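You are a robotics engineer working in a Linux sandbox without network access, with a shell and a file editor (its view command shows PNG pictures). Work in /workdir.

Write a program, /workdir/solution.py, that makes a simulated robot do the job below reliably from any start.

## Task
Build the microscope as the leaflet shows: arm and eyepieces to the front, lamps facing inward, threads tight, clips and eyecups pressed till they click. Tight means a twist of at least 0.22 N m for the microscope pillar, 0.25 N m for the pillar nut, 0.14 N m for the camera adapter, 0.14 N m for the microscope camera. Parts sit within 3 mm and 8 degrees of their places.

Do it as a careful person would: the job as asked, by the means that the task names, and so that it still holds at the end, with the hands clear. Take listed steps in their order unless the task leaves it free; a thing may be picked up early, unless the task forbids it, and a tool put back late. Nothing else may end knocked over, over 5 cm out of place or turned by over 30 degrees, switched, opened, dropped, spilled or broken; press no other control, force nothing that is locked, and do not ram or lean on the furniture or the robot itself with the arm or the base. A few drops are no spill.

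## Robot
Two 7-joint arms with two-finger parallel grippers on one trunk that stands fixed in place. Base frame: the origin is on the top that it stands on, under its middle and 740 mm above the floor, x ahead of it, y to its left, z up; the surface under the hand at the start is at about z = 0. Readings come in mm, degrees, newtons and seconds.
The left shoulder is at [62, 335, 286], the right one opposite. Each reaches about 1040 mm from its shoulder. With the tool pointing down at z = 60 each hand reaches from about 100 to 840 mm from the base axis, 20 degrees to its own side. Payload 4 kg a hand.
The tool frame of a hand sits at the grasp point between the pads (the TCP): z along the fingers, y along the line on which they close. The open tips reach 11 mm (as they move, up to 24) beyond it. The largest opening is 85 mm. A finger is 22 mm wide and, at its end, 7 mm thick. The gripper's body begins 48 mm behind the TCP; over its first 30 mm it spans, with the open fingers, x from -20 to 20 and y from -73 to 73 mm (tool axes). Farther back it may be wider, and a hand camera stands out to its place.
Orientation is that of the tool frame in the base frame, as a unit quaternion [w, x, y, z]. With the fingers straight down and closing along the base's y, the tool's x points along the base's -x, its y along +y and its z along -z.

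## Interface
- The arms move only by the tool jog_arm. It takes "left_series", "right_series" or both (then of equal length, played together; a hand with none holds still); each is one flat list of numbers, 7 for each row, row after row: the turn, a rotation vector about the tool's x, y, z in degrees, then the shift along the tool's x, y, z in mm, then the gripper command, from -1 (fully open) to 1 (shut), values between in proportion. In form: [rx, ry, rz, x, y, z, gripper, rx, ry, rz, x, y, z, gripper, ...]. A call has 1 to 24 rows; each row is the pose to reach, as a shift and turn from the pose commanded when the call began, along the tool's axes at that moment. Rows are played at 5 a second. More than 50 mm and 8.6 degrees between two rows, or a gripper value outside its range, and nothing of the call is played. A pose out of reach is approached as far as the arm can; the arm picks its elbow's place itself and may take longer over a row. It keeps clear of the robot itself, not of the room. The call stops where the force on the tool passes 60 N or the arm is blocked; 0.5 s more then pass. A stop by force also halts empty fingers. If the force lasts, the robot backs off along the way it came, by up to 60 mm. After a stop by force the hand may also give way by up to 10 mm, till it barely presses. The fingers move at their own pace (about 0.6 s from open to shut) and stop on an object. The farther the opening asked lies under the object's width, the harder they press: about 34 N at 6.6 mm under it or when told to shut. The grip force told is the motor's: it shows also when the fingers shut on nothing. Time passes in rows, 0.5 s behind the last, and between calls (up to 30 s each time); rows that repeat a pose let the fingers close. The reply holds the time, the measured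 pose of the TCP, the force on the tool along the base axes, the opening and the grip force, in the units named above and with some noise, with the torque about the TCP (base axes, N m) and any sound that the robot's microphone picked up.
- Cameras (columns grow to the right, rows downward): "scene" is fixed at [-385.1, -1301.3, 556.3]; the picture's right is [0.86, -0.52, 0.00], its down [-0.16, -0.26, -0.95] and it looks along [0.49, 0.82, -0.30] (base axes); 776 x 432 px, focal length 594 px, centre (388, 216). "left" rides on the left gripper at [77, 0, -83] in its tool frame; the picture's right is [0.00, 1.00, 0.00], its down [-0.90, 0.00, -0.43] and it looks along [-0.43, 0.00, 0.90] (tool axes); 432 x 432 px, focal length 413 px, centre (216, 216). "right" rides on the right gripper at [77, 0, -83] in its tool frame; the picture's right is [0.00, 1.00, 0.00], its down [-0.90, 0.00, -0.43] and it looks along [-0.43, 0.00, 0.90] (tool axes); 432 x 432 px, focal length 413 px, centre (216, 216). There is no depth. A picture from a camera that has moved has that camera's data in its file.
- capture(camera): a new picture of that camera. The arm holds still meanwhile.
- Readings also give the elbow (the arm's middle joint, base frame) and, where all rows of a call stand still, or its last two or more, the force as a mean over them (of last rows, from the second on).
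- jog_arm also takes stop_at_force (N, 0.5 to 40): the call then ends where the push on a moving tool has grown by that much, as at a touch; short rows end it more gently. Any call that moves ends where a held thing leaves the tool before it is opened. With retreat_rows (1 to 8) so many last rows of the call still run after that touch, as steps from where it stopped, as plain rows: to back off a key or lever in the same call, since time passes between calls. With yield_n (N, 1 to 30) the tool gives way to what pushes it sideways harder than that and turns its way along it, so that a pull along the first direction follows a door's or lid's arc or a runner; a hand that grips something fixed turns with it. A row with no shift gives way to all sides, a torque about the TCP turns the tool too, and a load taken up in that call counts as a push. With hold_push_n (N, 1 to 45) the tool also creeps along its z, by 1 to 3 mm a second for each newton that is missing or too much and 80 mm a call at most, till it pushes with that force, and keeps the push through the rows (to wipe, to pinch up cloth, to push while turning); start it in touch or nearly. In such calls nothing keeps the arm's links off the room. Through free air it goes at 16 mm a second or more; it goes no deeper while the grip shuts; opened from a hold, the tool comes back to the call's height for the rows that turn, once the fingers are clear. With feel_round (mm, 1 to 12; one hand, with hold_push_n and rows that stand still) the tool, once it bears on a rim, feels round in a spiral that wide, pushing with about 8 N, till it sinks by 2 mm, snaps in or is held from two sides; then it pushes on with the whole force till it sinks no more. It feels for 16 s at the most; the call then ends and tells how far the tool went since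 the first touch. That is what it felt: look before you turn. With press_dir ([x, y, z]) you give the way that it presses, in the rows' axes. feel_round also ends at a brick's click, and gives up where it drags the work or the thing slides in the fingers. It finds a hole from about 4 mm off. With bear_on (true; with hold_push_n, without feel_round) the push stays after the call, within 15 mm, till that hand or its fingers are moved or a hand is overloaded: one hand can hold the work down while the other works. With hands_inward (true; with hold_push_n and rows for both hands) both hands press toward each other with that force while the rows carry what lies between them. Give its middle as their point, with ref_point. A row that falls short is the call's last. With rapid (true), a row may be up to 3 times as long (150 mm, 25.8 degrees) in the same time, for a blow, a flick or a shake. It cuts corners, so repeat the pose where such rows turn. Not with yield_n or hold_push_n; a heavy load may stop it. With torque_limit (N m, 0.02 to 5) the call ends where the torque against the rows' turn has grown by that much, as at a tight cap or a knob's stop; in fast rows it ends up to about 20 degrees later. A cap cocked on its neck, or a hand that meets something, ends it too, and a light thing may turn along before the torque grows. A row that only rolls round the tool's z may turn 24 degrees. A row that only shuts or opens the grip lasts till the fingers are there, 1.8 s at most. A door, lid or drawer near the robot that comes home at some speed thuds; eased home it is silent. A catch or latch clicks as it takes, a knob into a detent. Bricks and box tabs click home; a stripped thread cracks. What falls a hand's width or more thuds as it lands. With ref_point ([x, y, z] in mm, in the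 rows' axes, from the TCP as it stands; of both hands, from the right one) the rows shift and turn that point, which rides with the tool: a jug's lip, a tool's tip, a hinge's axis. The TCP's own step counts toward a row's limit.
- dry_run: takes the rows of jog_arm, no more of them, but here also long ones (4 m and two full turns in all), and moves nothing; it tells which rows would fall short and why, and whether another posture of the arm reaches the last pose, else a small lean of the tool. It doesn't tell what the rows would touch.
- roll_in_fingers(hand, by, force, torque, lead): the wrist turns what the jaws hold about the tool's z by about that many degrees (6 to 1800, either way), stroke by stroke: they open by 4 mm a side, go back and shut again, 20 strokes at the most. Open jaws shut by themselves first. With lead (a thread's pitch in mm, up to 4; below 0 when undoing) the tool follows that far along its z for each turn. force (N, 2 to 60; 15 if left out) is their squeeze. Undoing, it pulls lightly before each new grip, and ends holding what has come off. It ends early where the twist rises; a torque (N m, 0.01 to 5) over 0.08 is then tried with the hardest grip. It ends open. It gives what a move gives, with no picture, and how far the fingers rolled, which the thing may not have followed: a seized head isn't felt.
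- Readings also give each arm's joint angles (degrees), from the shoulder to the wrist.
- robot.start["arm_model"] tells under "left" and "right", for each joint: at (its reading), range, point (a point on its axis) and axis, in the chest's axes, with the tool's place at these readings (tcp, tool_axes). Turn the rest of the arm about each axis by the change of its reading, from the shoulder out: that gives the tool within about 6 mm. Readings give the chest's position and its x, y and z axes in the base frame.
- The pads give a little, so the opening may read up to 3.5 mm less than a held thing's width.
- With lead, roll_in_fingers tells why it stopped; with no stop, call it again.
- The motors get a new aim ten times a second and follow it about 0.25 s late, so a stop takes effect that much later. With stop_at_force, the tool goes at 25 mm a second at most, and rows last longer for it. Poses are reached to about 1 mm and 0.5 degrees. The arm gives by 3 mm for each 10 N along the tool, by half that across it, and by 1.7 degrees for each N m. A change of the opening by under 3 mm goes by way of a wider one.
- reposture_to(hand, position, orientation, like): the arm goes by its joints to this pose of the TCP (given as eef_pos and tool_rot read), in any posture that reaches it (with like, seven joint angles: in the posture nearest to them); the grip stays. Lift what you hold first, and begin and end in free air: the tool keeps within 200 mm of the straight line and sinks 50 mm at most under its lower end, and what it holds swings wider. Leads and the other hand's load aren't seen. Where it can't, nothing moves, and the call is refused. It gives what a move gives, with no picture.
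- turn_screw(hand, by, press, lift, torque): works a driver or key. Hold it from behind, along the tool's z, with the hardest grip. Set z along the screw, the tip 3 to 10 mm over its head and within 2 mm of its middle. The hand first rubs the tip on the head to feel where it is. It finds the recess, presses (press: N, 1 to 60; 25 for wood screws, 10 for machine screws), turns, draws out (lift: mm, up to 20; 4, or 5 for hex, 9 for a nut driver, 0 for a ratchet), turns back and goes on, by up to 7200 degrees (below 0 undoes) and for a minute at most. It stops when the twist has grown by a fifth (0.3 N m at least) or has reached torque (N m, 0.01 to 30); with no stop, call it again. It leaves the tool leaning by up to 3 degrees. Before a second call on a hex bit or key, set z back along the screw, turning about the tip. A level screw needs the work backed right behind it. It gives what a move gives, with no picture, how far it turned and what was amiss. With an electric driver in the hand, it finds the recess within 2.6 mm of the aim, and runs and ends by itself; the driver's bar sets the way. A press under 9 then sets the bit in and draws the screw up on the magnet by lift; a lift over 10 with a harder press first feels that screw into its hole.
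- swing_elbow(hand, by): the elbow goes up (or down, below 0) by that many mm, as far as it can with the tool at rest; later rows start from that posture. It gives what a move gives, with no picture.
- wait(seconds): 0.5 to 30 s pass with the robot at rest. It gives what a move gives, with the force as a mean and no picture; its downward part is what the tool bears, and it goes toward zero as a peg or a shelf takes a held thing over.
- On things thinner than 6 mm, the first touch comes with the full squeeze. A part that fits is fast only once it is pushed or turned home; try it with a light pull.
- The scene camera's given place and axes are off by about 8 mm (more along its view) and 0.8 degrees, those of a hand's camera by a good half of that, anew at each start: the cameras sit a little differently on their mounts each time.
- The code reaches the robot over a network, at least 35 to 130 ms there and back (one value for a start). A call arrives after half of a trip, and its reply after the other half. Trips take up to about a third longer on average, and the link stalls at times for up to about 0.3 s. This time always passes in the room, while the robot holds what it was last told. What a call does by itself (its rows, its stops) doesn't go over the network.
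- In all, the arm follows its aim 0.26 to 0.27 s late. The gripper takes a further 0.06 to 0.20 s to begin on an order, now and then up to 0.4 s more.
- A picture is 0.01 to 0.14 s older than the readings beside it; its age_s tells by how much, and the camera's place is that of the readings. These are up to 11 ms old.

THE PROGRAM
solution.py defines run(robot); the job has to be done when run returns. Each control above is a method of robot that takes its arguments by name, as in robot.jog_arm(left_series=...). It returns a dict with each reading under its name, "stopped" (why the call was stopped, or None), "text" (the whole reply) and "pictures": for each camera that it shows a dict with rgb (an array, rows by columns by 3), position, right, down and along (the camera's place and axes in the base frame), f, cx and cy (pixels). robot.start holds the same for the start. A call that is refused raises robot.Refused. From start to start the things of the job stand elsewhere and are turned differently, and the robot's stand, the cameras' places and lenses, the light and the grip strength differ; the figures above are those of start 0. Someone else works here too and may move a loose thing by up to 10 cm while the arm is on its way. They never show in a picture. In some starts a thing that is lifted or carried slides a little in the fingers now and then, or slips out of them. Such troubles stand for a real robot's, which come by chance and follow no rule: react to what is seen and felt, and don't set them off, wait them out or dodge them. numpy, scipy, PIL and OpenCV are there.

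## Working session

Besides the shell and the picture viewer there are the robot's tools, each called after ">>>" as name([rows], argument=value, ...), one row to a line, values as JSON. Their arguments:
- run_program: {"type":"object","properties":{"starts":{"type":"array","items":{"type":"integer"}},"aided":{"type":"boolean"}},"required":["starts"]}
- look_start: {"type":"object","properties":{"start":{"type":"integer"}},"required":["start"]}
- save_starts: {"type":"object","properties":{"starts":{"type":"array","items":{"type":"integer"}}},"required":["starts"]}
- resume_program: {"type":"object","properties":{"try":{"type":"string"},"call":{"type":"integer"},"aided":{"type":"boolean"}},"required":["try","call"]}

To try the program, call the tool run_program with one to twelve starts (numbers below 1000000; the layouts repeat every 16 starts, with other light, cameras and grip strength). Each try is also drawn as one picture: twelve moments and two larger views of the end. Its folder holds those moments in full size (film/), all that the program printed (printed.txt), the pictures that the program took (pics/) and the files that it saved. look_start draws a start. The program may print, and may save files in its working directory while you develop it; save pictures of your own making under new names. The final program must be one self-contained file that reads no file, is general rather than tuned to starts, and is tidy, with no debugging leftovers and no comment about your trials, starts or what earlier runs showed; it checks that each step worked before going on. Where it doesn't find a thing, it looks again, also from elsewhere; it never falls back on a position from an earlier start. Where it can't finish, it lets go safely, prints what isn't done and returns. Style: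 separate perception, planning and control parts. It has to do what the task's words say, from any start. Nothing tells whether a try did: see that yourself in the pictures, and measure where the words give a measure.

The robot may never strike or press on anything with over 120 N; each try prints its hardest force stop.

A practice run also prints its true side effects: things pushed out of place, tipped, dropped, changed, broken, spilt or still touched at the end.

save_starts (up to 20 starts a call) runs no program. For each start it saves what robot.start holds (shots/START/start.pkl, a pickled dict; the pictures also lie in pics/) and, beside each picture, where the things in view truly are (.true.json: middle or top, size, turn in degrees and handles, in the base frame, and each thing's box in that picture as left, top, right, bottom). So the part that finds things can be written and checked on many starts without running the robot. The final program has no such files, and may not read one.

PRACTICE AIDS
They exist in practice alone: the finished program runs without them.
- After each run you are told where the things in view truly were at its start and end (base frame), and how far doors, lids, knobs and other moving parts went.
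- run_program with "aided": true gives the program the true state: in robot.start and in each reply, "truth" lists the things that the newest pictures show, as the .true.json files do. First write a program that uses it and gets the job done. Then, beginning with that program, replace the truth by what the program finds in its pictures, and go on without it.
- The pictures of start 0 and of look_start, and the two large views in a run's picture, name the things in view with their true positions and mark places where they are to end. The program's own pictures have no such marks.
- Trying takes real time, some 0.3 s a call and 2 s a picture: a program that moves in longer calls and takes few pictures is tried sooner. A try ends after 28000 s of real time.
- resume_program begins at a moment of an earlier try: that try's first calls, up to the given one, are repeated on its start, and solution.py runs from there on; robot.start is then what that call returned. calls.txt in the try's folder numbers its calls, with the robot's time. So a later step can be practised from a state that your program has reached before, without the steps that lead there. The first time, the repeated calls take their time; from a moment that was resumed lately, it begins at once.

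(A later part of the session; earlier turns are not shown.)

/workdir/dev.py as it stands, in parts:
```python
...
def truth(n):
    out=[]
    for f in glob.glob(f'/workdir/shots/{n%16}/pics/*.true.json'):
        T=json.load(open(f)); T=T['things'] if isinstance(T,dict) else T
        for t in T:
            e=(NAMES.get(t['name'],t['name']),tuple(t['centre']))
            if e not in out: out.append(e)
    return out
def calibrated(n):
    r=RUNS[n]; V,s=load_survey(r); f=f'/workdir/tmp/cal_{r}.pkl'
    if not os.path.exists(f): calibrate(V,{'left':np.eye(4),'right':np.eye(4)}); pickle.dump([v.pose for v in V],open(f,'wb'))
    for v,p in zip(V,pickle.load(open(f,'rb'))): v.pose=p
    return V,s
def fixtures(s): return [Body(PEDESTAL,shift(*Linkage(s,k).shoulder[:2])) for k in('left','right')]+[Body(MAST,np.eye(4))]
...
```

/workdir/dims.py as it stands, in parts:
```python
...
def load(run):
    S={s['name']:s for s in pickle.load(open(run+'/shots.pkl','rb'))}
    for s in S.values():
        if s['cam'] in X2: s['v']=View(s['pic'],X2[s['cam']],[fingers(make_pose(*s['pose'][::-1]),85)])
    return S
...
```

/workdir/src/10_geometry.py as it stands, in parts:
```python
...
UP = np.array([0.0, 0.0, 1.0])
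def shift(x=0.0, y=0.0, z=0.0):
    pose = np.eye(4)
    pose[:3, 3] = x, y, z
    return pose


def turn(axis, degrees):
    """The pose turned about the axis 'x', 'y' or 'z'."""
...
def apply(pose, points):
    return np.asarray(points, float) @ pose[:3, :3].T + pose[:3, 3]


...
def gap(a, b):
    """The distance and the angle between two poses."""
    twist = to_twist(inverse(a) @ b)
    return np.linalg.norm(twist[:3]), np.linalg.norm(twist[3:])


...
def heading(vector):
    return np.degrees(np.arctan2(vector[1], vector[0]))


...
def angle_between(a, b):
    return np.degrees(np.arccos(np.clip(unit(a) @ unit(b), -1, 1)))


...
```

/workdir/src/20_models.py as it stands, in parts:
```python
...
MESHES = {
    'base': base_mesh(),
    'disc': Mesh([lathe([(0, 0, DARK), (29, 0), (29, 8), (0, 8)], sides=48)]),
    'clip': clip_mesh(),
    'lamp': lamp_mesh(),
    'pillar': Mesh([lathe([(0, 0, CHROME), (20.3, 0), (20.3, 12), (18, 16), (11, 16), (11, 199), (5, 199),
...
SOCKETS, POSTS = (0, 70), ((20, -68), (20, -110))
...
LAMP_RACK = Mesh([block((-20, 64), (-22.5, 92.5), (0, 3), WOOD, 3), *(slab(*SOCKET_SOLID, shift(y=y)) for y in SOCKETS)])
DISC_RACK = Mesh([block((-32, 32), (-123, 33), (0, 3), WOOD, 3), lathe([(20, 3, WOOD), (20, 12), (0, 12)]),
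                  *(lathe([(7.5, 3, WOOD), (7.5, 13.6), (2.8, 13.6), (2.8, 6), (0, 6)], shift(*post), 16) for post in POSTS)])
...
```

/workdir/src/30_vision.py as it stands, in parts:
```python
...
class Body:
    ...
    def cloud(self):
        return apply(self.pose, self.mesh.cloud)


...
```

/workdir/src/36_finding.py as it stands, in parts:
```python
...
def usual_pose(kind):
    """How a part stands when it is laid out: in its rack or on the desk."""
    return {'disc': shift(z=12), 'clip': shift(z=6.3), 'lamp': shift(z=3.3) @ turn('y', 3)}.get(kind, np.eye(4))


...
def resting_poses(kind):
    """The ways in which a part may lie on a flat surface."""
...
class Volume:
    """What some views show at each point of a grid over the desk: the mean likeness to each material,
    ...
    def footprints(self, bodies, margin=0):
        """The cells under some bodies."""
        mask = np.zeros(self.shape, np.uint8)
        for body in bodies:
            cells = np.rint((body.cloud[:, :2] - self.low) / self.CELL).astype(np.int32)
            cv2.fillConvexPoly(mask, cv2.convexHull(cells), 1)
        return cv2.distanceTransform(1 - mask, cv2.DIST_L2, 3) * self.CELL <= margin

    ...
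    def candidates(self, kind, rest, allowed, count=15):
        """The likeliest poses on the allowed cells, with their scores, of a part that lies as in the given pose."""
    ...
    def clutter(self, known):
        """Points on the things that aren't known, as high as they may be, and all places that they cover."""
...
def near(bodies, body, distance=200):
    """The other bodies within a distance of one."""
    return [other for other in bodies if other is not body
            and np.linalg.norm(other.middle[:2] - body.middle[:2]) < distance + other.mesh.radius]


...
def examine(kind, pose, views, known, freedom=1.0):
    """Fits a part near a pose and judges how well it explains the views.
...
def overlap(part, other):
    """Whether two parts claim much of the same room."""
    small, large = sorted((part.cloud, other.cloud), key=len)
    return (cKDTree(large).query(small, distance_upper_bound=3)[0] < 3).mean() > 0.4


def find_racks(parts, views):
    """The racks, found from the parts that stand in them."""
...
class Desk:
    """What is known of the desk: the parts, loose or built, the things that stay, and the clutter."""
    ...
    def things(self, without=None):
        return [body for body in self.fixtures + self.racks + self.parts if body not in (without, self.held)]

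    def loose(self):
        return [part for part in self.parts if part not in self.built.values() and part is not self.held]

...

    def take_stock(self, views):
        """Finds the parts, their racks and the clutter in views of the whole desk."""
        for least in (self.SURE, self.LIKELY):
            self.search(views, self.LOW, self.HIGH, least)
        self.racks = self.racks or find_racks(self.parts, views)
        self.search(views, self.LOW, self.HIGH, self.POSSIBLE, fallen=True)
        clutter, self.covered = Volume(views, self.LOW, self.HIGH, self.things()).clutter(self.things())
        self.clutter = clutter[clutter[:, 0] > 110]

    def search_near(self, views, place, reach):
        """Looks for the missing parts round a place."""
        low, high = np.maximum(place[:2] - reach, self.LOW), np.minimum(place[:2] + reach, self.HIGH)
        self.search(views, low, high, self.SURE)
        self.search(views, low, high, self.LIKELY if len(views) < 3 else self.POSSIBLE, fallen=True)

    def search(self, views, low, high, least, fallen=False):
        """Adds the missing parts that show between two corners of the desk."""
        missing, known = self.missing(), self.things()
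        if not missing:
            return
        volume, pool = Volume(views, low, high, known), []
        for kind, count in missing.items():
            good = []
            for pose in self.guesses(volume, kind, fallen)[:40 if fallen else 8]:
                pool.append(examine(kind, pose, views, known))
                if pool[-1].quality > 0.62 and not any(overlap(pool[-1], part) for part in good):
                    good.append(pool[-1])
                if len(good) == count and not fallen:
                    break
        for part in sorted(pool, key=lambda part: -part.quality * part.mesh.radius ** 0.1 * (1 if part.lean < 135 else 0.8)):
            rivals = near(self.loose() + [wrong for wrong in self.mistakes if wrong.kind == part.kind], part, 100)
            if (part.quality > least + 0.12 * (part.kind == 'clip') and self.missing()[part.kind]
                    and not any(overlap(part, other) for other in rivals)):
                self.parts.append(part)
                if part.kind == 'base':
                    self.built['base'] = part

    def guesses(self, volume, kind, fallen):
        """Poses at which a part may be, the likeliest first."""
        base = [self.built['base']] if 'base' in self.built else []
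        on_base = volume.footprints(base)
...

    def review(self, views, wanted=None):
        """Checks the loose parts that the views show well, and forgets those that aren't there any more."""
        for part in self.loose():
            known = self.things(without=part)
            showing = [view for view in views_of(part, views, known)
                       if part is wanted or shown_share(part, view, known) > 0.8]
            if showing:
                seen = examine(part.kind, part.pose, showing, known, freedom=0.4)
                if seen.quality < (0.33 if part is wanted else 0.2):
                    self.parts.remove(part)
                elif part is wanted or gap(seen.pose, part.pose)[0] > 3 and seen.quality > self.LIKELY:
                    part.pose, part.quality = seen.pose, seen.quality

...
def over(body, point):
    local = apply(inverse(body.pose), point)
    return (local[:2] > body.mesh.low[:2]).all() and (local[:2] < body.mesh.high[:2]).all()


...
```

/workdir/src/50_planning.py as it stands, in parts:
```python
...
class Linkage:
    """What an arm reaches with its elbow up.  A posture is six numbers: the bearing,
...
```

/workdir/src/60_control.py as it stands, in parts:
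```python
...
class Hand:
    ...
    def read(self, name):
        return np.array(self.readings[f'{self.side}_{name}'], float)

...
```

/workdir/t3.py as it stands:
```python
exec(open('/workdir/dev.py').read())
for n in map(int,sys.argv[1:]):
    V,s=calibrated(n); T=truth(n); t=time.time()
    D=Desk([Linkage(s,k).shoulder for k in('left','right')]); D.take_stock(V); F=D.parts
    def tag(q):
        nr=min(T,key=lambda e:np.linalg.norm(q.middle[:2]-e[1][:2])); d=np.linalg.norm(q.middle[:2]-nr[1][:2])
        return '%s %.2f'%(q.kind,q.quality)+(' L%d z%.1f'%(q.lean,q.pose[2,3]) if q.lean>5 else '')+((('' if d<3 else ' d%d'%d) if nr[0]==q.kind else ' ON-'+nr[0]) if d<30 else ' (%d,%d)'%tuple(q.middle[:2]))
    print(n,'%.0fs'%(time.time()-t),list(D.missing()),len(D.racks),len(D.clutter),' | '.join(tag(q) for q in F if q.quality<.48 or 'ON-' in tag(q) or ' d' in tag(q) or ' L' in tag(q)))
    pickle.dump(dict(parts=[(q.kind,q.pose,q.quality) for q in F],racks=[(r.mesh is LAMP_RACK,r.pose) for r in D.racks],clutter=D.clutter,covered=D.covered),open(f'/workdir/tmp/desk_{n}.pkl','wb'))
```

```bash
cd /workdir; cat x0.py; echo ------; cat x1.py; echo ------; cat x2.py; ls tmp | head -80
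```

```text
import pickle,os,time
np.set_printoptions(precision=2,suppress=True,linewidth=160)
@dataclass(eq=False)
class Part(Body):
    kind:str
class Count:
    def __init__(s,r): s.r=r; s.n=0; s.start=r.start; s.Refused=r.Refused
    def __getattr__(s,k):
        f=getattr(s.r,k)
        def g(**a):
            s.n+=1; return f(**a)
        return g
def mk(k,x,y,yaw=0,z=0): return Part(MESHES[k],shift(x,y,z)@turn('z',yaw),k)
def draw(body,v,others=(),size=340):
    o=Outline(body,v,others)
    if not len(o.index): return np.zeros((size,size,3),np.uint8)
    c=(o.pixels.min(0)+o.pixels.max(0))/2; r=np.ptp(o.pixels,axis=0).max()/2+12; k=size/2/r
    im=cv2.warpAffine(v.rgb[...,::-1].copy(),np.array([[k,0,size/2-k*c[0]],[0,k,size/2-k*c[1]]]),(size,size),flags=cv2.INTER_CUBIC)
    im=(255*(im/255)**.75).astype(np.uint8)
    pl,f=o.nearest(np.zeros(len(o.index)),1.0)
    for p,ff in zip((o.pixels-c)*k+size/2,f): cv2.circle(im,(int(p[0]*16),int(p[1]*16)),12,(0,255,0) if ff>.3 else (0,0,255),-1,cv2.LINE_AA,4)
    return im
class X:
    def __init__(s,robot,state=None):
        s.r=Count(robot); s.rd=dict(robot.start); s.h={k:Hand(s.r,s.rd,k) for k in('left','right')}
        s.h['left'].mount_error=from_twist([-3.25,-4.2,1.48,.03,-.44,-.15]); s.h['right'].mount_error=from_twist([-.77,-1.06,11.56,.19,-.01,-.15])
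        s.pl=Planner({k:h.linkage for k,h in s.h.items()})
        s.parts=[mk('base',341,-9,1),mk('disc',265,267,0,12),mk('clip',279,197,-5,7),mk('clip',275,155,-5,7),mk('lamp',435,278,-92,3),mk('lamp',505,276,-92,3),mk('pillar',631,204),mk('sleeve',484,-243),mk('arm',447,151),mk('collar',340,253),mk('nut',174,237),mk('zoom',148,75),mk('head',326,-189,187),mk('relay',42,-217),mk('adapter',326,-341),mk('camera',411,-361,-109),mk('eyepiece',145,-172),mk('eyepiece',245,-193),mk('eyecup',229,-307)]
        for p in s.parts[4:6]: p.pose=p.pose@turn('y',3)
        s.built={'base':s.parts[0]}; s.held=None; s.views={}
        if state:
            d=pickle.load(open(state,'rb'))
            if len(d['poses'])>len(s.parts): s.parts.append(mk('eyecup',0,0))
            for p,q in zip(s.parts,d['poses']): p.pose=q
            s.built={k:s.parts[i] for k,i in d['built'].items()}; s.r.n=d['n']
            for k in s.h: s.h[k].command=d['cmd'][k]
            s.held=d['held'] and (d['held'][0],s.parts[d['held'][1]],*d['held'][2:])
            s.rd.update(d['rd']); s.rd.update(robot.start)
    def save(s,name):
        pickle.dump(dict(poses=[p.pose for p in s.parts],built={k:s.parts.index(p) for k,p in s.built.items()},n=s.r.n,cmd={k:h.command for k,h in s.h.items()},
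            held=s.held and (s.held[0],s.parts.index(s.held[1]),*s.held[2:]),rd={k:v for k,v in s.rd.items() if k not in('pictures','truth')}),open(name+'.pkl','wb')); print('SAVED',name,'call',s.r.n,'t',s.rd['time'])
    def keep(s,name,v,**k):
        pickle.dump(dict(rgb=v.rgb,told=v.told,pose=v.pose,f=v.focal,hand=v.own_parts[0].pose if v.own_parts else None,width=k.pop('width',None),poses=[(p.kind,p.pose) for p in s.parts],**k),open('v_'+name.replace(' ','_')+'.pkl','wb'))
        cv2.imwrite('v_'+name.replace(' ','_')+'.png',v.rgb[...,::-1])
    def room(s,skip=None):
        cl=[apply(q.pose,q.mesh.cloud) for q in s.parts if q is not skip]
        for h in s.h.values(): cl.append(apply(shift(*h.linkage.shoulder[:2]),Mesh([lathe([(48,0,WHITE),(48,165)])]).cloud))
        return Room(cl)
    def parkpose(s,k): return s.h[k].linkage.pose([35,330,400,0,0,0] if k=='left' else [-80,400,380,0,0,0])
    def travel(s,k,goal,skip=None):
        o='left' if k=='right' else 'right'
        if gap(s.h[o].pose,s.parkpose(o))[0]>20 and gap(goal,s.parkpose(k))[0]>1: s.travel(o,s.parkpose(o))
        h=s.h[k]; boxes=hand_boxes(h.width)
        if s.held and s.held[0]==k: skip=s.held[1]; boxes=np.vstack([boxes,load_box(skip.mesh,s.held[2])])
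        path=s.pl.route(k,s.room(skip),h.pose,goal,boxes)
        if path is None: raise Trouble('no route')
        st=h.follow(path)
        if abs(h.read('joint angles')[2])>25: h.call('swing_elbow',hand=k,by=300)
        d=gap(h.pose,goal)
        if st or d[0]>8:
            print('travel',k,st,np.array(d),h.read('joint angles').round(),(h.linkage.joints(goal)*h.linkage.signs).round(),[l for l in s.rd['text'].split('\n') if not l.startswith(('left_','right_','chest','time'))],h.read('elbow'),s.h[o].read('elbow'))
            raise Trouble('short')
    def begin(s):
        for k in ('right','left'): s.h[k].reposture(s.parkpose(k))
    def pick(s,step,tilts=None,sides=('left','right')):
        p=[p for p in s.parts if p.kind==step.kind and p not in s.built.values()][0]
        goal=s.built[step.onto].pose@step.seat; room=s.room(p)
        tr=s.pl.transfer(p,room,goal,step.depth,tilts or ([0] if step.torque else [0,15,-15,25,-25,35,-35,45,-45]),sides)
        h=s.h[tr.side]; print('==',step.name,tr.side,'cost',round(tr.cost,2),'tilt',round(angle_between(tr.grasp[:3,2],-UP)))
        h.command=-1.; s.travel(tr.side,p.pose@tr.grasp@shift(z=-STAND_OFF))
        v=h.look(); others=[q for q in s.parts if q is not p]
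        sym=SYMMETRY[p.kind]>0
        f=fit_pose(p,[v],[5,5,0,0,0,4*sym] if p.kind!='lamp' else [3,3,0,1,1,2],[q for q in others if np.linalg.norm(q.pose[:3,3]-p.pose[:3,3])<200])
        print('  fit',to_twist(f.pose@inverse(p.pose))[3:],f.pose[:3,3]-p.pose[:3,3],round(f.support,2)); p.pose=f.pose; s.keep(step.name+'_pre',v,width=85,fit=f.pose,kind=p.kind)
        if f.support<.35: raise Trouble('lost')
        tool=p.pose@tr.grasp; h.command=1-opening_for(p.kind)/42.5
        top=max(apply(inverse(tr.grasp),p.mesh.cloud)[:,2].min(),-40)
        back=24-top+4
        h.glide(tool@shift(z=-back)); h.settle(tool@shift(z=-back),.8)
        st=h.glide(tool,12,stop_at_force=6); h.settle(tool)
        print('  at',st,to_twist(inverse(tool)@h.pose)); h.set_opening(0); f0=h.rest()
        inhand=inverse(h.pose)@p.pose
        print('  grip',h.width,h.read('finger_force'),f0,'off',(inverse(tool)@h.pose)[:3,3])
        h.slide([0,0,40],25); v=h.look(); print('  weight',h.read('mean force'),h.read('torque'),h.width)
        f=fit_pose(Body(p.mesh,h.pose@inhand),[v],[1,1,1,1,1,1*sym],pivot=h.pose@inhand@shift(z=GRIPS[p.kind].floor+8))
        print('  inhand',to_twist(inverse(h.pose@inhand)@f.pose),round(f.support,2)); s.keep(step.name+'_held',v,width=h.width,fit=f.pose,kind=p.kind,inhand=inhand)
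        # centre along the closing axis
        c=apply(inhand,[GRIPS[p.kind].centre,0,GRIPS[p.kind].floor+8]); inhand=shift(y=-c[1])@inhand
        s.held=(tr.side,p,inhand,tr.goal)
    def hover(s,step,gap_=12):
        k,p,inhand,goal=s.held; h=s.h[k]
        T=goal@shift(z=step.depth+gap_)@inverse(inhand)
        s.travel(k,goal@shift(z=step.depth+45)@inverse(inhand)); v=h.look()
        f=fit_pose(Body(p.mesh,h.pose@inhand),[v],[1,1,1,1,1,1*(SYMMETRY[p.kind]>0)],pivot=h.pose@inhand@shift(z=GRIPS[p.kind].floor+8))
        print('  hover inhand',to_twist(inverse(h.pose@inhand)@f.pose),round(f.support,2),h.width); s.keep(step.name+'_hover',v,width=h.width,fit=f.pose,kind=p.kind,inhand=inhand)
        h.glide(T); h.settle(T); s.f0=h.rest(); s.where('hover')
    def where(s,tag,rest=True):
        k,p,inhand,goal=s.held; h=s.h[k]
        f=h.rest() if rest else h.read('ft_force')
        t=to_twist(inverse(goal)@h.pose@inhand)
        print('  ',tag,t,'F',(f-s.f0)@goal[:3,:3],'T',h.read('torque'),'w',h.width,s.sounds()); return t
    def sounds(s):
        o=s.__dict__.setdefault('heard',[]); s.heard=[]; return o or ''
    def down(s,d,force,stride=6,**k):
        kk,p,inhand,goal=s.held; h=s.h[kk]
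        st=h.slide(-goal[:3,2]*d,stride,stop_at_force=force,**k); s.hear(); return s.where(f'down{force} {bool(st)}')
    def hear(s):
        t=s.rd.pop('sound',None) or s.rd.pop('heard',None)
        if t: s.__dict__.setdefault('heard',[]).append(t)
    def press(s,force,feel=0,rows=5):
        kk,p,inhand,goal=s.held; h=s.h[kk]
        d=(-goal[:3,2]@h.pose[:3,:3]).tolist()
        h.jog([np.eye(4)]*rows,hold_push_n=force,press_dir=d,**({'feel_round':feel} if feel else {})); print('   >',s.rd['text'].split('time:')[0][-300:].strip()); s.hear()
        return s.where(f'press{force}')
    def release(s,step):
        k,p,inhand,goal=s.held; h=s.h[k]
        p.pose=goal; h.set_opening(opening_for(p.kind,4)); s.held=None; s.built[step.name]=p
        h.glide(h.pose@shift(z=-STAND_OFF),30); v=h.look()
        f=fit_pose(p,[v],[1,1,1,0,0,1*(SYMMETRY[p.kind]>0)],[q for q in s.built.values() if q is not p],pivot=p.pose)
        print('  after',to_twist(inverse(p.pose)@f.pose),round(f.support,2)); s.keep(step.name+'_after',v,width=h.width,kind=p.kind,fit=f.pose)
    def base(s):
        b=s.parts[0]
        for k in ('right','left'):
            vs=[]
            for i,roll in enumerate((-50,50)):
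                l=s.h[k].linkage; az=heading(b.pose[:2,3]-l.shoulder[:2])
                s.travel(k,shift(*b.pose[:2,3],210)@turn('z',az+roll)@HANGING@shift(x=40)); vs.append(s.h[k].look()); s.keep(f'base_{k}{i}',vs[-1],width=85)
                f=fit_pose(b,vs[-1:],[3,3,0,0,0,2]); print('base',k,f.pose[:3,3],round(heading(f.pose[:3,0]),2),round(f.support,2))
            b.pose=fit_pose(b,vs,[3,3,0,0,0,2]).pose
S={s.name:s for s in STEPS}
def roll(x,by,**k):
    kk,p,inhand,goal=x.held; h=x.h[kk]
    r=h.call('roll_in_fingers',hand=kk,by=by,**k); print('   roll',by,k,{a:b for a,b in r.items() if not a.startswith(('left_','right_','chest','text','pictures','left j','right j'))}); x.hear(); return x.where('rolled')
def stroke(x,deg,step=20,push=5,limit=.3,**o):
    kk,p,inhand,goal=x.held; h=x.h[kk]; n=int(np.ceil(abs(deg)/step)); a=h.pose
    st=h.jog([turn('z',deg*(k+1)/n) for k in range(n)],**({'hold_push_n':push} if push else {}),torque_limit=limit,**o); x.hear()
    t=to_twist(inverse(a)@h.pose); print('   stroke',deg,st and st[:40],'dz %.2f turned %.1f'%(t[2],t[5]),'z %.1f'%h.pose[2,3],h.read('ft_force'),h.read('torque'),h.read('joint angles')[[2,6]],x.sounds(),'xy',(h.pose[:2,3]-a[:2,3]))
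    if t[2]>4: raise Trouble('slid')
    return st
def back(x,deg,w):
    kk,p,inhand,goal=x.held; h=x.h[kk]; n=int(np.ceil(abs(deg)/23))
    h.set_opening(w); h.jog([turn('z',-deg*(k+1)/n) for k in range(n)]); h.set_opening(0)
def seat(x,st,force=4,push=6):
    x.down(st.depth+20,force,10 if st.depth>40 else 6)
    for i in range(6):
        t=x.press(push)
        if abs(t[2])<1.5 or abs((x.h[x.held[0]].read('mean force')-x.f0)@x.held[3][:3,2])>.7*push: break
        x.down(max(t[2],0)+5,force+2,10)
    if abs(t[2])>2.5:
        t=x.press(10,feel=4); print(x.rd['text'][-300:]); x.down(t[2]+5,force+2,10); t=x.press(push)
    if t[2]>6: x.save('stuck'); raise Trouble('not in')

def screw(x,st,limit):
    k,p,inhand,goal=x.held; h=x.h[k]; w=85 if p.kind=='camera' else GRIPS[p.kind].width+12; t=x.rd['time']
    j=h.read('joint angles')[6]*(1 if k=='left' else -1); total=0
    first=90-j; 
    if first>10: stroke(x,first,12,push=5,limit=limit); total+=first
    for i in range(20):
        h.set_opening(w); h.jog([turn('z',-12*(q+1)) for q in range(15)]); h.set_opening(0)
        a=h.pose; stop=stroke(x,180,12,push=0,limit=limit); total+=abs(to_twist(inverse(a)@h.pose)[5])
        if stop: break
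    print('  total',total,x.rd['time']-t); x.where('screwed')
def truth(x,*names):
    r=x.r.capture(camera='scene'); T=r['truth']; T=T['things'] if isinstance(T,dict) else T
    print('   TRUTH',[(t['name'].split()[-1],t['centre'],t['yaw']) for t in T if any(n in t['name'] for n in names)])
------
def aim(x,st):
    k,p,inhand,goal=x.held; h=x.h[k]; hd=x.built['viewing head']; vs=[]
    for d in (75,40):
        h.glide(goal@shift(z=st.depth+d)@inverse(inhand)); vs.append(h.look([Body(p.mesh,h.pose@inhand)])); x.keep(f'aim_{x.r.n}',vs[-1],width=h.width,inhand=inhand,kind=p.kind)
    oth=[q for q in x.built.values() if q is not hd and q.pose[2,3]>200]
    f=fit_pose(hd,vs,[1.5,1.5,.3,0,0,3],oth,pivot=hd.pose); d=f.pose@inverse(hd.pose)
    print('  head',to_twist(inverse(hd.pose)@f.pose),f.support,'goal',to_twist(inverse(goal)@d@goal))
    for n in x.built:
        if x.built[n].pose[2,3]>190 and n not in('collar','pillar nut'): x.built[n].pose=d@x.built[n].pose
    goal=d@goal; x.held=(k,p,inhand,goal)
    T=goal@shift(z=st.depth+5)@inverse(inhand); h.glide(T); h.settle(T); x.f0=h.rest(); x.where('aimed')
def run(robot):
    x=X(robot,'/workdir/runs/023_start2/d_cam.pkl'); x.f0=np.array([0,0,-.5]); N=('head','zoom','arm','eye')
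    x.parts.append(mk('eyecup',479.2,-171.6))
    for n in ('first eyepiece','second eyepiece'):
        st=S[n]; x.pick(st); x.hover(st); aim(x,st); seat(x,st,3,4); truth(x,*N); x.release(st); x.save('d_'+n[:3])
    for n in ('first eyecup','second eyecup'):
        st=S[n]; x.pick(st,sides=('right',)); x.hover(st); aim(x,st); x.down(st.depth+8,3)
        for f in (4,7,10,13,16):
            t=x.press(f)
            if t[2]<.3: break
        truth(x,*N); x.release(st); x.save('dc_'+n[:3])
    x.travel('right',x.parkpose('right'))
------
def rows_to(h,goal,deg,step):
    n=max(int(np.ceil(abs(deg)/step)),1); a=h.pose
    d=(goal[:3,3]-a[:3,3]); d[2]=0; d=d@a[:3,:3]
    return [shift(*d*min((q+1)/3,1))@turn('z',deg*(q+1)/n) for q in range(n)]
def stroke2(x,axis,deg,step,push,limit):
    h=x.h[x.held[0]]; a=h.pose
    st=h.jog(rows_to(h,axis,deg,step),**({'hold_push_n':push} if push else {}),torque_limit=limit); x.hear()
    t=to_twist(inverse(a)@h.pose); print('   stroke',deg,bool(st),'dz %.2f turned %.1f'%(t[2],t[5]),'z %.1f'%h.pose[2,3],h.read('ft_force'),h.read('torque'),h.read('joint angles')[[2,6]],x.sounds(),'xy',(h.pose[:2,3]-axis[:2,3]))
    if t[2]>4: raise Trouble('slid')
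    return st,t[5]
def regrip(x,axis,z,w,to=-85):
    h=x.h[x.held[0]]; h.set_opening(w); j=h.read('joint angles')[6]*(1 if h.side=='left' else -1)
    deg=to-j; a=h.pose
    rows=rows_to(h,axis,deg,12); h.jog([shift(z=a[2,3]-z)@r for r in rows]); 
    h.settle(make_pose(h.pose[:3,:3],[*axis[:2,3],z])); h.set_opening(0); print('      grip F',h.read('ft_force'),h.width)
a.png
b.png
cal_027_start16.pkl
cal_027_start21.pkl
cal_027_start25.pkl
cal_027_start29.pkl
cal_028_start17.pkl
cal_028_start18.pkl
cal_028_start19.pkl
cal_028_start20.pkl
cal_028_start22.pkl
cal_028_start23.pkl
cal_028_start24.pkl
cal_028_start26.pkl
cal_028_start27.pkl
cal_028_start28.pkl
cal_028_start30.pkl
cal_028_start31.pkl
desk_0.pkl
desk_1.pkl
desk_10.pkl
desk_11.pkl
desk_12.pkl
desk_13.pkl
desk_14.pkl
desk_15.pkl
desk_2.pkl
desk_3.pkl
desk_4.pkl
desk_5.pkl
desk_6.pkl
desk_7.pkl
desk_8.pkl
desk_9.pkl
leaf0.png
leaf1.png
leaf2.png
o1
o2
parts_0.pkl
parts_1.pkl
parts_10.pkl
parts_11.pkl
parts_12.pkl
parts_13.pkl
parts_14.pkl
parts_15.pkl
parts_2.pkl
parts_3.pkl
parts_4.pkl
parts_5.pkl
parts_6.pkl
parts_7.pkl
parts_8.pkl
parts_9.pkl
pool_0.pkl
pool_8.pkl
prof
scenes0.png
scenes1.png
t.py
u.py
v.py
```

View /workdir/start0/pics/000_scene.png

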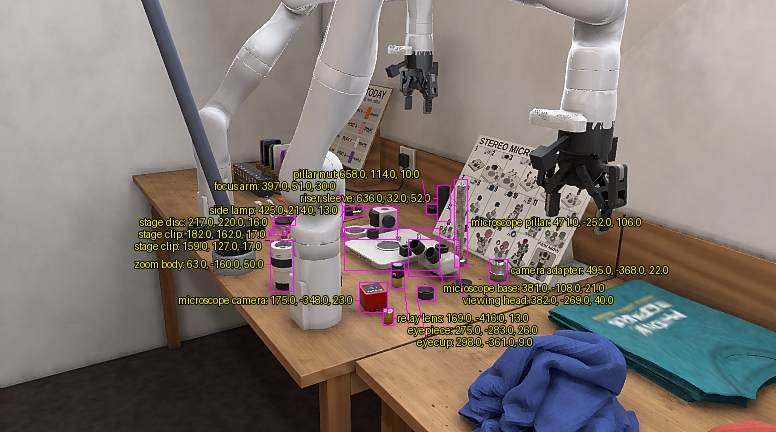

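```bash
cd /workdir; cat > tmp/t.py <<'E'
exec(open('/workdir/dev.py').read())
for n in (0,8,4,12,5):
    d=pickle.load(open(f'tmp/desk_{n}.pkl','rb'))
    print(n,[(k,p[:3,3].round(),round(angle_between(p[:3,2],UP)),round(heading(p[:3,0])),round(q,2)) for k,p,q in d['parts'] if k in('lamp','disc','clip')],[(a,p[:2,3].round()) for a,p in d['racks']])
    print('   T',[(k,c) for k,c in truth(n) if k in('lamp','disc','clip')])
E
python3 tmp/t.py
```

```text
0 [('clip', array([197., 152.,   6.]), 0, -33, np.float64(0.86)), ('clip', array([174., 117.,   6.]), 0, -33, np.float64(0.86)), ('disc', array([217., 220.,  12.]), 0, 0, np.float64(0.75)), ('lamp', array([356., 225.,   4.]), 3, -82, np.float64(0.63)), ('lamp', array([380., 208.,  11.]), 90, 79, np.float64(0.51))] [(False, array([217., 221.]))]
   T [('disc', (217.0, 220.0, 16.0)), ('lamp', (425.0, 214.0, 13.0)), ('clip', (182.0, 162.0, 17.0)), ('clip', (159.0, 127.0, 17.0))]
8 [('clip', array([ 220., -324.,    6.]), 0, -4, np.float64(0.87)), ('disc', array([ 208., -212.,   12.]), 0, 0, np.float64(0.82)), ('lamp', array([ 479., -351.,    4.]), 3, -89, np.float64(0.59)), ('lamp', array([ 549., -349.,    4.]), 3, -89, np.float64(0.59)), ('clip', array([202.,  -2.,   6.]), 89, 93, np.float64(0.55))] [(False, array([ 207., -212.]))]
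   T [('disc', (207.0, -213.0, 16.0)), ('lamp', (479.0, -368.0, 45.0)), ('lamp', (549.0, -366.0, 45.0)), ('clip', (189.0, -265.0, 9.0)), ('clip', (202.0, -322.0, 17.0))]
4 [('clip', array([ 318., -122.,    6.]), 0, 8, np.float64(0.84)), ('clip', array([ 323., -164.,    6.]), 0, 8, np.float64(0.84)), ('disc', array([288., -57.,  12.]), 0, 0, np.float64(0.65)), ('lamp', array([ 545., -197.,    3.]), 3, -110, np.float64(0.62))] [(True, array([ 546., -197.])), (False, array([287., -60.]))]
   T [('disc', (288.0, -58.0, 16.0)), ('lamp', (540.0, -213.0, 45.0)), ('lamp', (606.0, -236.0, 45.0)), ('clip', (300.0, -125.0, 17.0)), ('clip', (305.0, -166.0, 17.0))]
12 [('clip', array([237., 167.,   6.]), 0, 11, np.float64(0.87)), ('disc', array([205., 230.,  12.]), 0, 0, np.float64(0.82)), ('lamp', array([400., 278.,   4.]), 4, -88, np.float64(0.67)), ('lamp', array([455., 284.,   9.]), 91, -130, np.float64(0.48))] [(True, array([400., 277.])), (False, array([204., 229.]))]
   T [('disc', (205.0, 230.0, 16.0)), ('clip', (219.0, 164.0, 17.0))]
5 [('clip', array([ 188., -122.,    6.]), 0, -36, np.float64(0.82)), ('disc', array([212., -55.,  12.]), 0, 0, np.float64(0.75)), ('lamp', array([373., -30.,   4.]), 4, -92, np.float64(0.63)), ('lamp', array([443., -31.,   3.]), 3, -92, np.float64(0.62)), ('clip', array([ 164., -136.,    6.]), 0, 145, np.float64(0.67))] [(True, array([373., -30.])), (False, array([212., -55.]))]
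   T [('disc', (212.0, -56.0, 16.0)), ('lamp', (373.0, -48.0, 45.0)), ('lamp', (443.0, -49.0, 45.0)), ('clip', (174.0, -112.0, 17.0)), ('clip', (175.0, -145.0, 9.0))]
```

```bash
cd /workdir; grep -rh -i "snap\|thud" runs/*/printed.txt | cut -c1-260 | sort | uniq | head -8; ls runs/023_start2 | head -5; head -c 600 runs/023_start2/calls.txt; grep -rh "would fall\|in reach" runs/*/printed.txt | cut -c1-500 | head -3; cat > tmp/u.py <<'E'
exec(open('/workdir/dev.py').read())
for n,pts in ((4,[(606,-236)]),(8,[(479,-368),(549,-366)]),(0,[(356,208)])):
    V,s=calibrated(n); D=Desk([Linkage(s,k).shoulder for k in('left','right')])
    vol=Volume(V,D.LOW,D.HIGH,D.things())
    c=vol.candidates('lamp',usual_pose('lamp'),np.ones(vol.shape,bool),30)
    print(n,[(round(float(sc),2),*p[:2,3].astype(int).tolist(),round(heading(p[:3,0]))) for sc,p in c])
E
OMP_NUM_THREADS=1 python3 tmp/u.py
```

```text
   down3 False [-0.37  1.53 -7.36  0.11 -0.36 -0.04] F [0.27 0.16 0.18] T [-0.01  0.    0.02] w 35.0 ['thud']
   down3 True [ 0.07  0.61  4.57 -0.32 -0.13 -0.13] F [-0.17  0.35 -0.49] T [-0.01  0.04 -0.01] w 35.6 ['snap']
   down4 False [-0.94 -2.06 -6.89 -0.01  0.43  0.11] F [ 0.06 -0.12  0.02] T [-0.01 -0.03  0.02] w 19.5 ['thud']
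   press12 [ 0.78 -0.15  0.6  -0.11 -0.01  0.19] F [ 1.31 -3.65 11.13] T [-0.09 -0.02  0.05] w 12.2 ['snap']
   press8 [ 0.6   0.01  0.6   0.41 -0.09  0.5 ] F [-0.66  2.86  7.49] T [ 0.05  0.03 -0.01] w 11.8 ['snap']
calls.txt
cam_on.pkl
d_ad.pkl
d_cam.pkl
film
1 8.4 s reposture_to
2 16.3 s reposture_to
3 21.0 s jog_arm
4 22.1 s wait
5 23.2 s wait
6 23.3 s capture
7 27.1 s jog_arm
8 28.2 s wait
9 29.3 s wait
10 29.5 s capture
11 35.0 s jog_arm
12 35.7 s jog_arm
13 40.8 s jog_arm
14 41.6 s jog_arm
15 42.7 s wait
16 42.8 s capture
17 46.5 s jog_arm
18 47.6 s wait
19 47.7 s capture
20 53.3 s jog_arm
21 58.4 s jog_arm
22 60.6 s jog_arm
23 61.7 s wait
24 61.8 s capture
25 63.2 s jog_arm
26 64.3 s wait
27 65.1 s jog_arm
28 66.5 s jog_arm
29 67.6 s wait
30 68.4 s jog_arm
31 69.3 s jog_arm
32 70.5 s jog_arm
33 71.6 s wait
34 72.9 s jog_arm
35 74.0 s wait
36 dict_keys(['stopped', 'text', 'right hand would fall short', 'pictures']) right hand would fall short: row 2, 3, 4 (row 2: joint 7 at its end (1 is at the shoulder); short by 129.0 mm and 0.0 degrees; no clear posture reaches the last pose from here; it does with the tool turned by [15.0, 3.0, 0.0] degrees about the base axes) 0.3792898654937744
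{'stopped': None, 'text': 'right hand would fall short: row 1 (row 1: joint 6, 7 at its end (1 is at the shoulder); short by 36.0 mm and 16.0 degrees; another posture of the arm reaches the last pose)', 'right hand would fall short': 'row 1 (row 1: joint 6, 7 at its end (1 is at the shoulder); short by 36.0 mm and 16.0 degrees; another posture of the arm reaches the last pose)', 'pictures': {}}
{'stopped': None, 'text': 'right hand would fall short: row 1 (row 1: joint 4 at its end (1 is at the shoulder); short by 140.0 mm and 0.0 degrees; no clear posture reaches the last pose from here; it does with the tool turned by [0.0, 30.0, 0.0] degrees about the base axes)', 'right hand would fall short': 'row 1 (row 1: joint 4 at its end (1 is at the shoulder); short by 140.0 mm and 0.0 degrees; no clear posture reaches the last pose from here; it does with the tool turned by [0.0, 30.0, 0.0]
4 [(0.5, 258, 231, 18), (0.49, 546, -198, -117), (0.48, 312, -603, -9), (0.47, 309, -531, -45), (0.46, 306, -609, 9), (0.44, -33, 201, -117), (0.43, 573, -144, 45), (0.42, 255, 258, 18), (0.41, -33, 105, -117), (0.41, 300, 387, -171), (0.41, 72, 30, -171), (0.41, -27, 99, 135), (0.4, 72, 24, 171), (0.4, -33, 87, -117), (0.4, -36, 216, -108), (0.39, 75, -9, 135), (0.39, -30, 84, 135), (0.39, 297, 477, -99), (0.39, 258, 255, -36), (0.39, 297, 417, -162), (0.38, 582, -99, -99), (0.38, 303, 384, 108), (0.38, 255, 288, 18), (0.38, 603, -117, -144), (0.38, -36, 198, 108), (0.38, 297, -543, -18), (0.37, 612, -222, -117), (0.37, 297, 363, -162), (0.37, -27, 66, 135), (0.37, 255, 240, -9)]
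8 [(0.55, 207, 324, -9), (0.52, 207, 81, 0), (0.51, 252, 321, -180), (0.5, 252, 318, 171), (0.5, 207, 84, -9), (0.47, 210, 324, 0), (0.45, 435, -630, -99), (0.45, 207, 309, 27), (0.44, 249, 72, 153), (0.44, 552, -351, -99), (0.43, 450, -633, -108), (0.42, 207, 135, 18), (0.42, 243, -225, 153), (0.42, 453, -675, 108), (0.42, 72, 24, 171), (0.41, 354, -768, 63), (0.41, 249, 306, -153), (0.41, 69, 30, -171), (0.41, 243, -207, -162), (0.41, 255, 303, 144), (0.4, 432, -675, 63), (0.4, 480, -354, -99), (0.4, 240, 333, -90), (0.4, 207, 201, 9), (0.4, 228, -198, -90), (0.4, 207, 168, 18), (0.4, 75, -9, 135), (0.39, 225, 69, 99), (0.39, 459, -660, 153), (0.38, 231, -237, 108)]
0 [(0.5, 18, -513, -9), (0.46, 18, -513, 0), (0.45, 36, -510, -99), (0.43, 345, -303, 18), (0.43, 69, 27, -180), (0.42, 660, 33, 171), (0.42, 660, 36, -180), (0.42, 69, 24, 171), (0.42, 618, 24, 18), (0.41, -15, -249, 72), (0.41, 348, -240, 9), (0.41, 54, 36, -81), (0.41, 348, -297, -9), (0.4, 24, -528, 27), (0.4, 357, 225, -81), (0.4, 75, -18, 126), (0.4, 642, 57, -117), (0.39, -27, -63, -99), (0.39, 72, -3, 135), (0.39, 3, -507, 99), (0.39, 630, 12, 81), (0.39, 51, -513, -180), (0.38, 348, -234, -9), (0.38, 642, 90, 81), (0.38, -21, -69, 135), (0.38, 663, 18, 135), (0.38, 618, 33, -9), (0.38, 48, -516, 171), (0.38, -15, -105, 72), (0.37, -15, -177, 72)]
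```

```bash
cd /workdir; python3 - <<'E'
import re
p='src/36_finding.py'; s=open(p).read()
s=s.replace("""        return cv2.distanceTransform(1 - mask, cv2.DIST_L2, 3) * self.CELL <= margin""",
"""        return cv2.distanceTransform(1 - mask, cv2.DIST_L2, 3) <= margin / self.CELL""")
a=s.index("    def take_stock"); b=s.index("    def review")
s=s[:a]+'''    def take_stock(self, views):
        """Finds the parts, their racks and the clutter in views of the whole desk."""
        for least, tries in ((self.SURE, 8), (self.LIKELY, 30)):
            self.search(views, self.LOW, self.HIGH, least, tries)
        self.racks = find_racks(self.parts, views)
        for part in self.loose():
            places = self.rack_places(part.kind)
            if places and min(gap(part.pose, place)[0] for place in places) > 6:
                self.parts.remove(part)
        self.search(views, self.LOW, self.HIGH, self.POSSIBLE, 50, fallen=True)
        clutter, self.covered = Volume(views, self.LOW, self.HIGH, self.things()).clutter(self.things())
        self.clutter = clutter[clutter[:, 0] > 110]

    def search_near(self, views, place, reach):
        """Looks for the missing parts round a place."""
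        low, high = np.maximum(place[:2] - reach, self.LOW), np.minimum(place[:2] + reach, self.HIGH)
        self.search(views, low, high, self.SURE + 0.05, 6)
        self.search(views, low, high, self.LIKELY if len(views) < 3 else self.POSSIBLE, 30, fallen=True)

    def search(self, views, low, high, least, tries, fallen=False):
        """Adds the missing parts that show between two corners of the desk."""
        missing, known = self.missing(), self.things()
        if not missing:
            return
        volume, pool = Volume(views, low, high, known), []
        for kind, count in missing.items():
            good = []
            for pose in self.rack_places(kind) + self.guesses(volume, kind, fallen)[:tries]:
                pool.append(examine(kind, pose, views, known))
                if pool[-1].quality > 0.62 and not any(overlap(pool[-1], part) for part in good):
                    good.append(pool[-1])
                if len(good) == count and not fallen:
                    break
        for part in sorted(pool, key=lambda part: -part.quality * part.mesh.radius ** 0.1 * (1 if part.lean < 135 else 0.8)):
            rivals = near(self.loose() + [wrong for wrong in self.mistakes if wrong.kind == part.kind], part, 100)
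            if (part.quality > least + 0.12 * (part.kind == 'clip') and self.missing()[part.kind]
                    and not any(overlap(part, other) for other in rivals)):
                self.parts.append(part)
                if part.kind == 'base':
                    self.built['base'] = part

    def racks_of(self, kind):
        return [rack for rack in self.racks if rack.mesh is {'lamp': LAMP_RACK, 'clip': DISC_RACK}.get(kind)]

    def rack_places(self, kind):
        """The poses that a part may have in its rack."""
        places = [shift(y=y) for y in SOCKETS] if kind == 'lamp' else \\
            [shift(*post) @ turn('z', yaw) for post in POSTS for yaw in range(0, 360, 20)]
        return [rack.pose @ place @ usual_pose(kind) for rack in self.racks_of(kind) for place in places]

    def guesses(self, volume, kind, fallen):
        """Poses at which a part may be, the likeliest first."""
        base, racks = [self.built['base']] if 'base' in self.built else [], self.racks_of(kind)
        on_base = volume.footprints(base)
        free = ~volume.footprints([part for part in self.things() if isinstance(part, Part) and part not in base
                                   and part.cloud[:, 2].min() < 60 and part.kind != 'disc'] + self.fixtures[1:])
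        options = [] if racks else [(usual_pose(kind), free & ~on_base, 1)]
        if fallen:
            regions = (0, ~on_base, 1), (20, on_base, 1), (0, volume.footprints(racks, 45) & ~on_base, 3)
            options += [(shift(z=z) @ pose, free & cells, weight) for pose in resting_poses(kind)
                        for z, cells, weight in regions if cells.any()]
        found = []
        for rest, allowed, weight in options:
            for score, pose in volume.candidates(kind, rest, allowed, 15 if fallen else 30):
                centre = apply(pose, MESHES[kind].mass_centre)
                raised = fallen and any(over(rack, centre) for rack in self.racks) and not np.allclose(rest, usual_pose(kind))
                found.append((score * weight, shift(z=3 if raised else 0) @ pose))
        return [pose for _, pose in sorted(found, key=lambda entry: -entry[0])]

'''+s[b:]
open(p,'w').write(s)
E
export OMP_NUM_THREADS=1; (python3 t3.py 0 4 5 7 9 10 1 2 > tmp/o1 2>&1 &) ; (python3 t3.py 8 12 13 14 3 6 11 15 > tmp/o2 2>&1 &); sleep 2; echo started
```

```text
started
```

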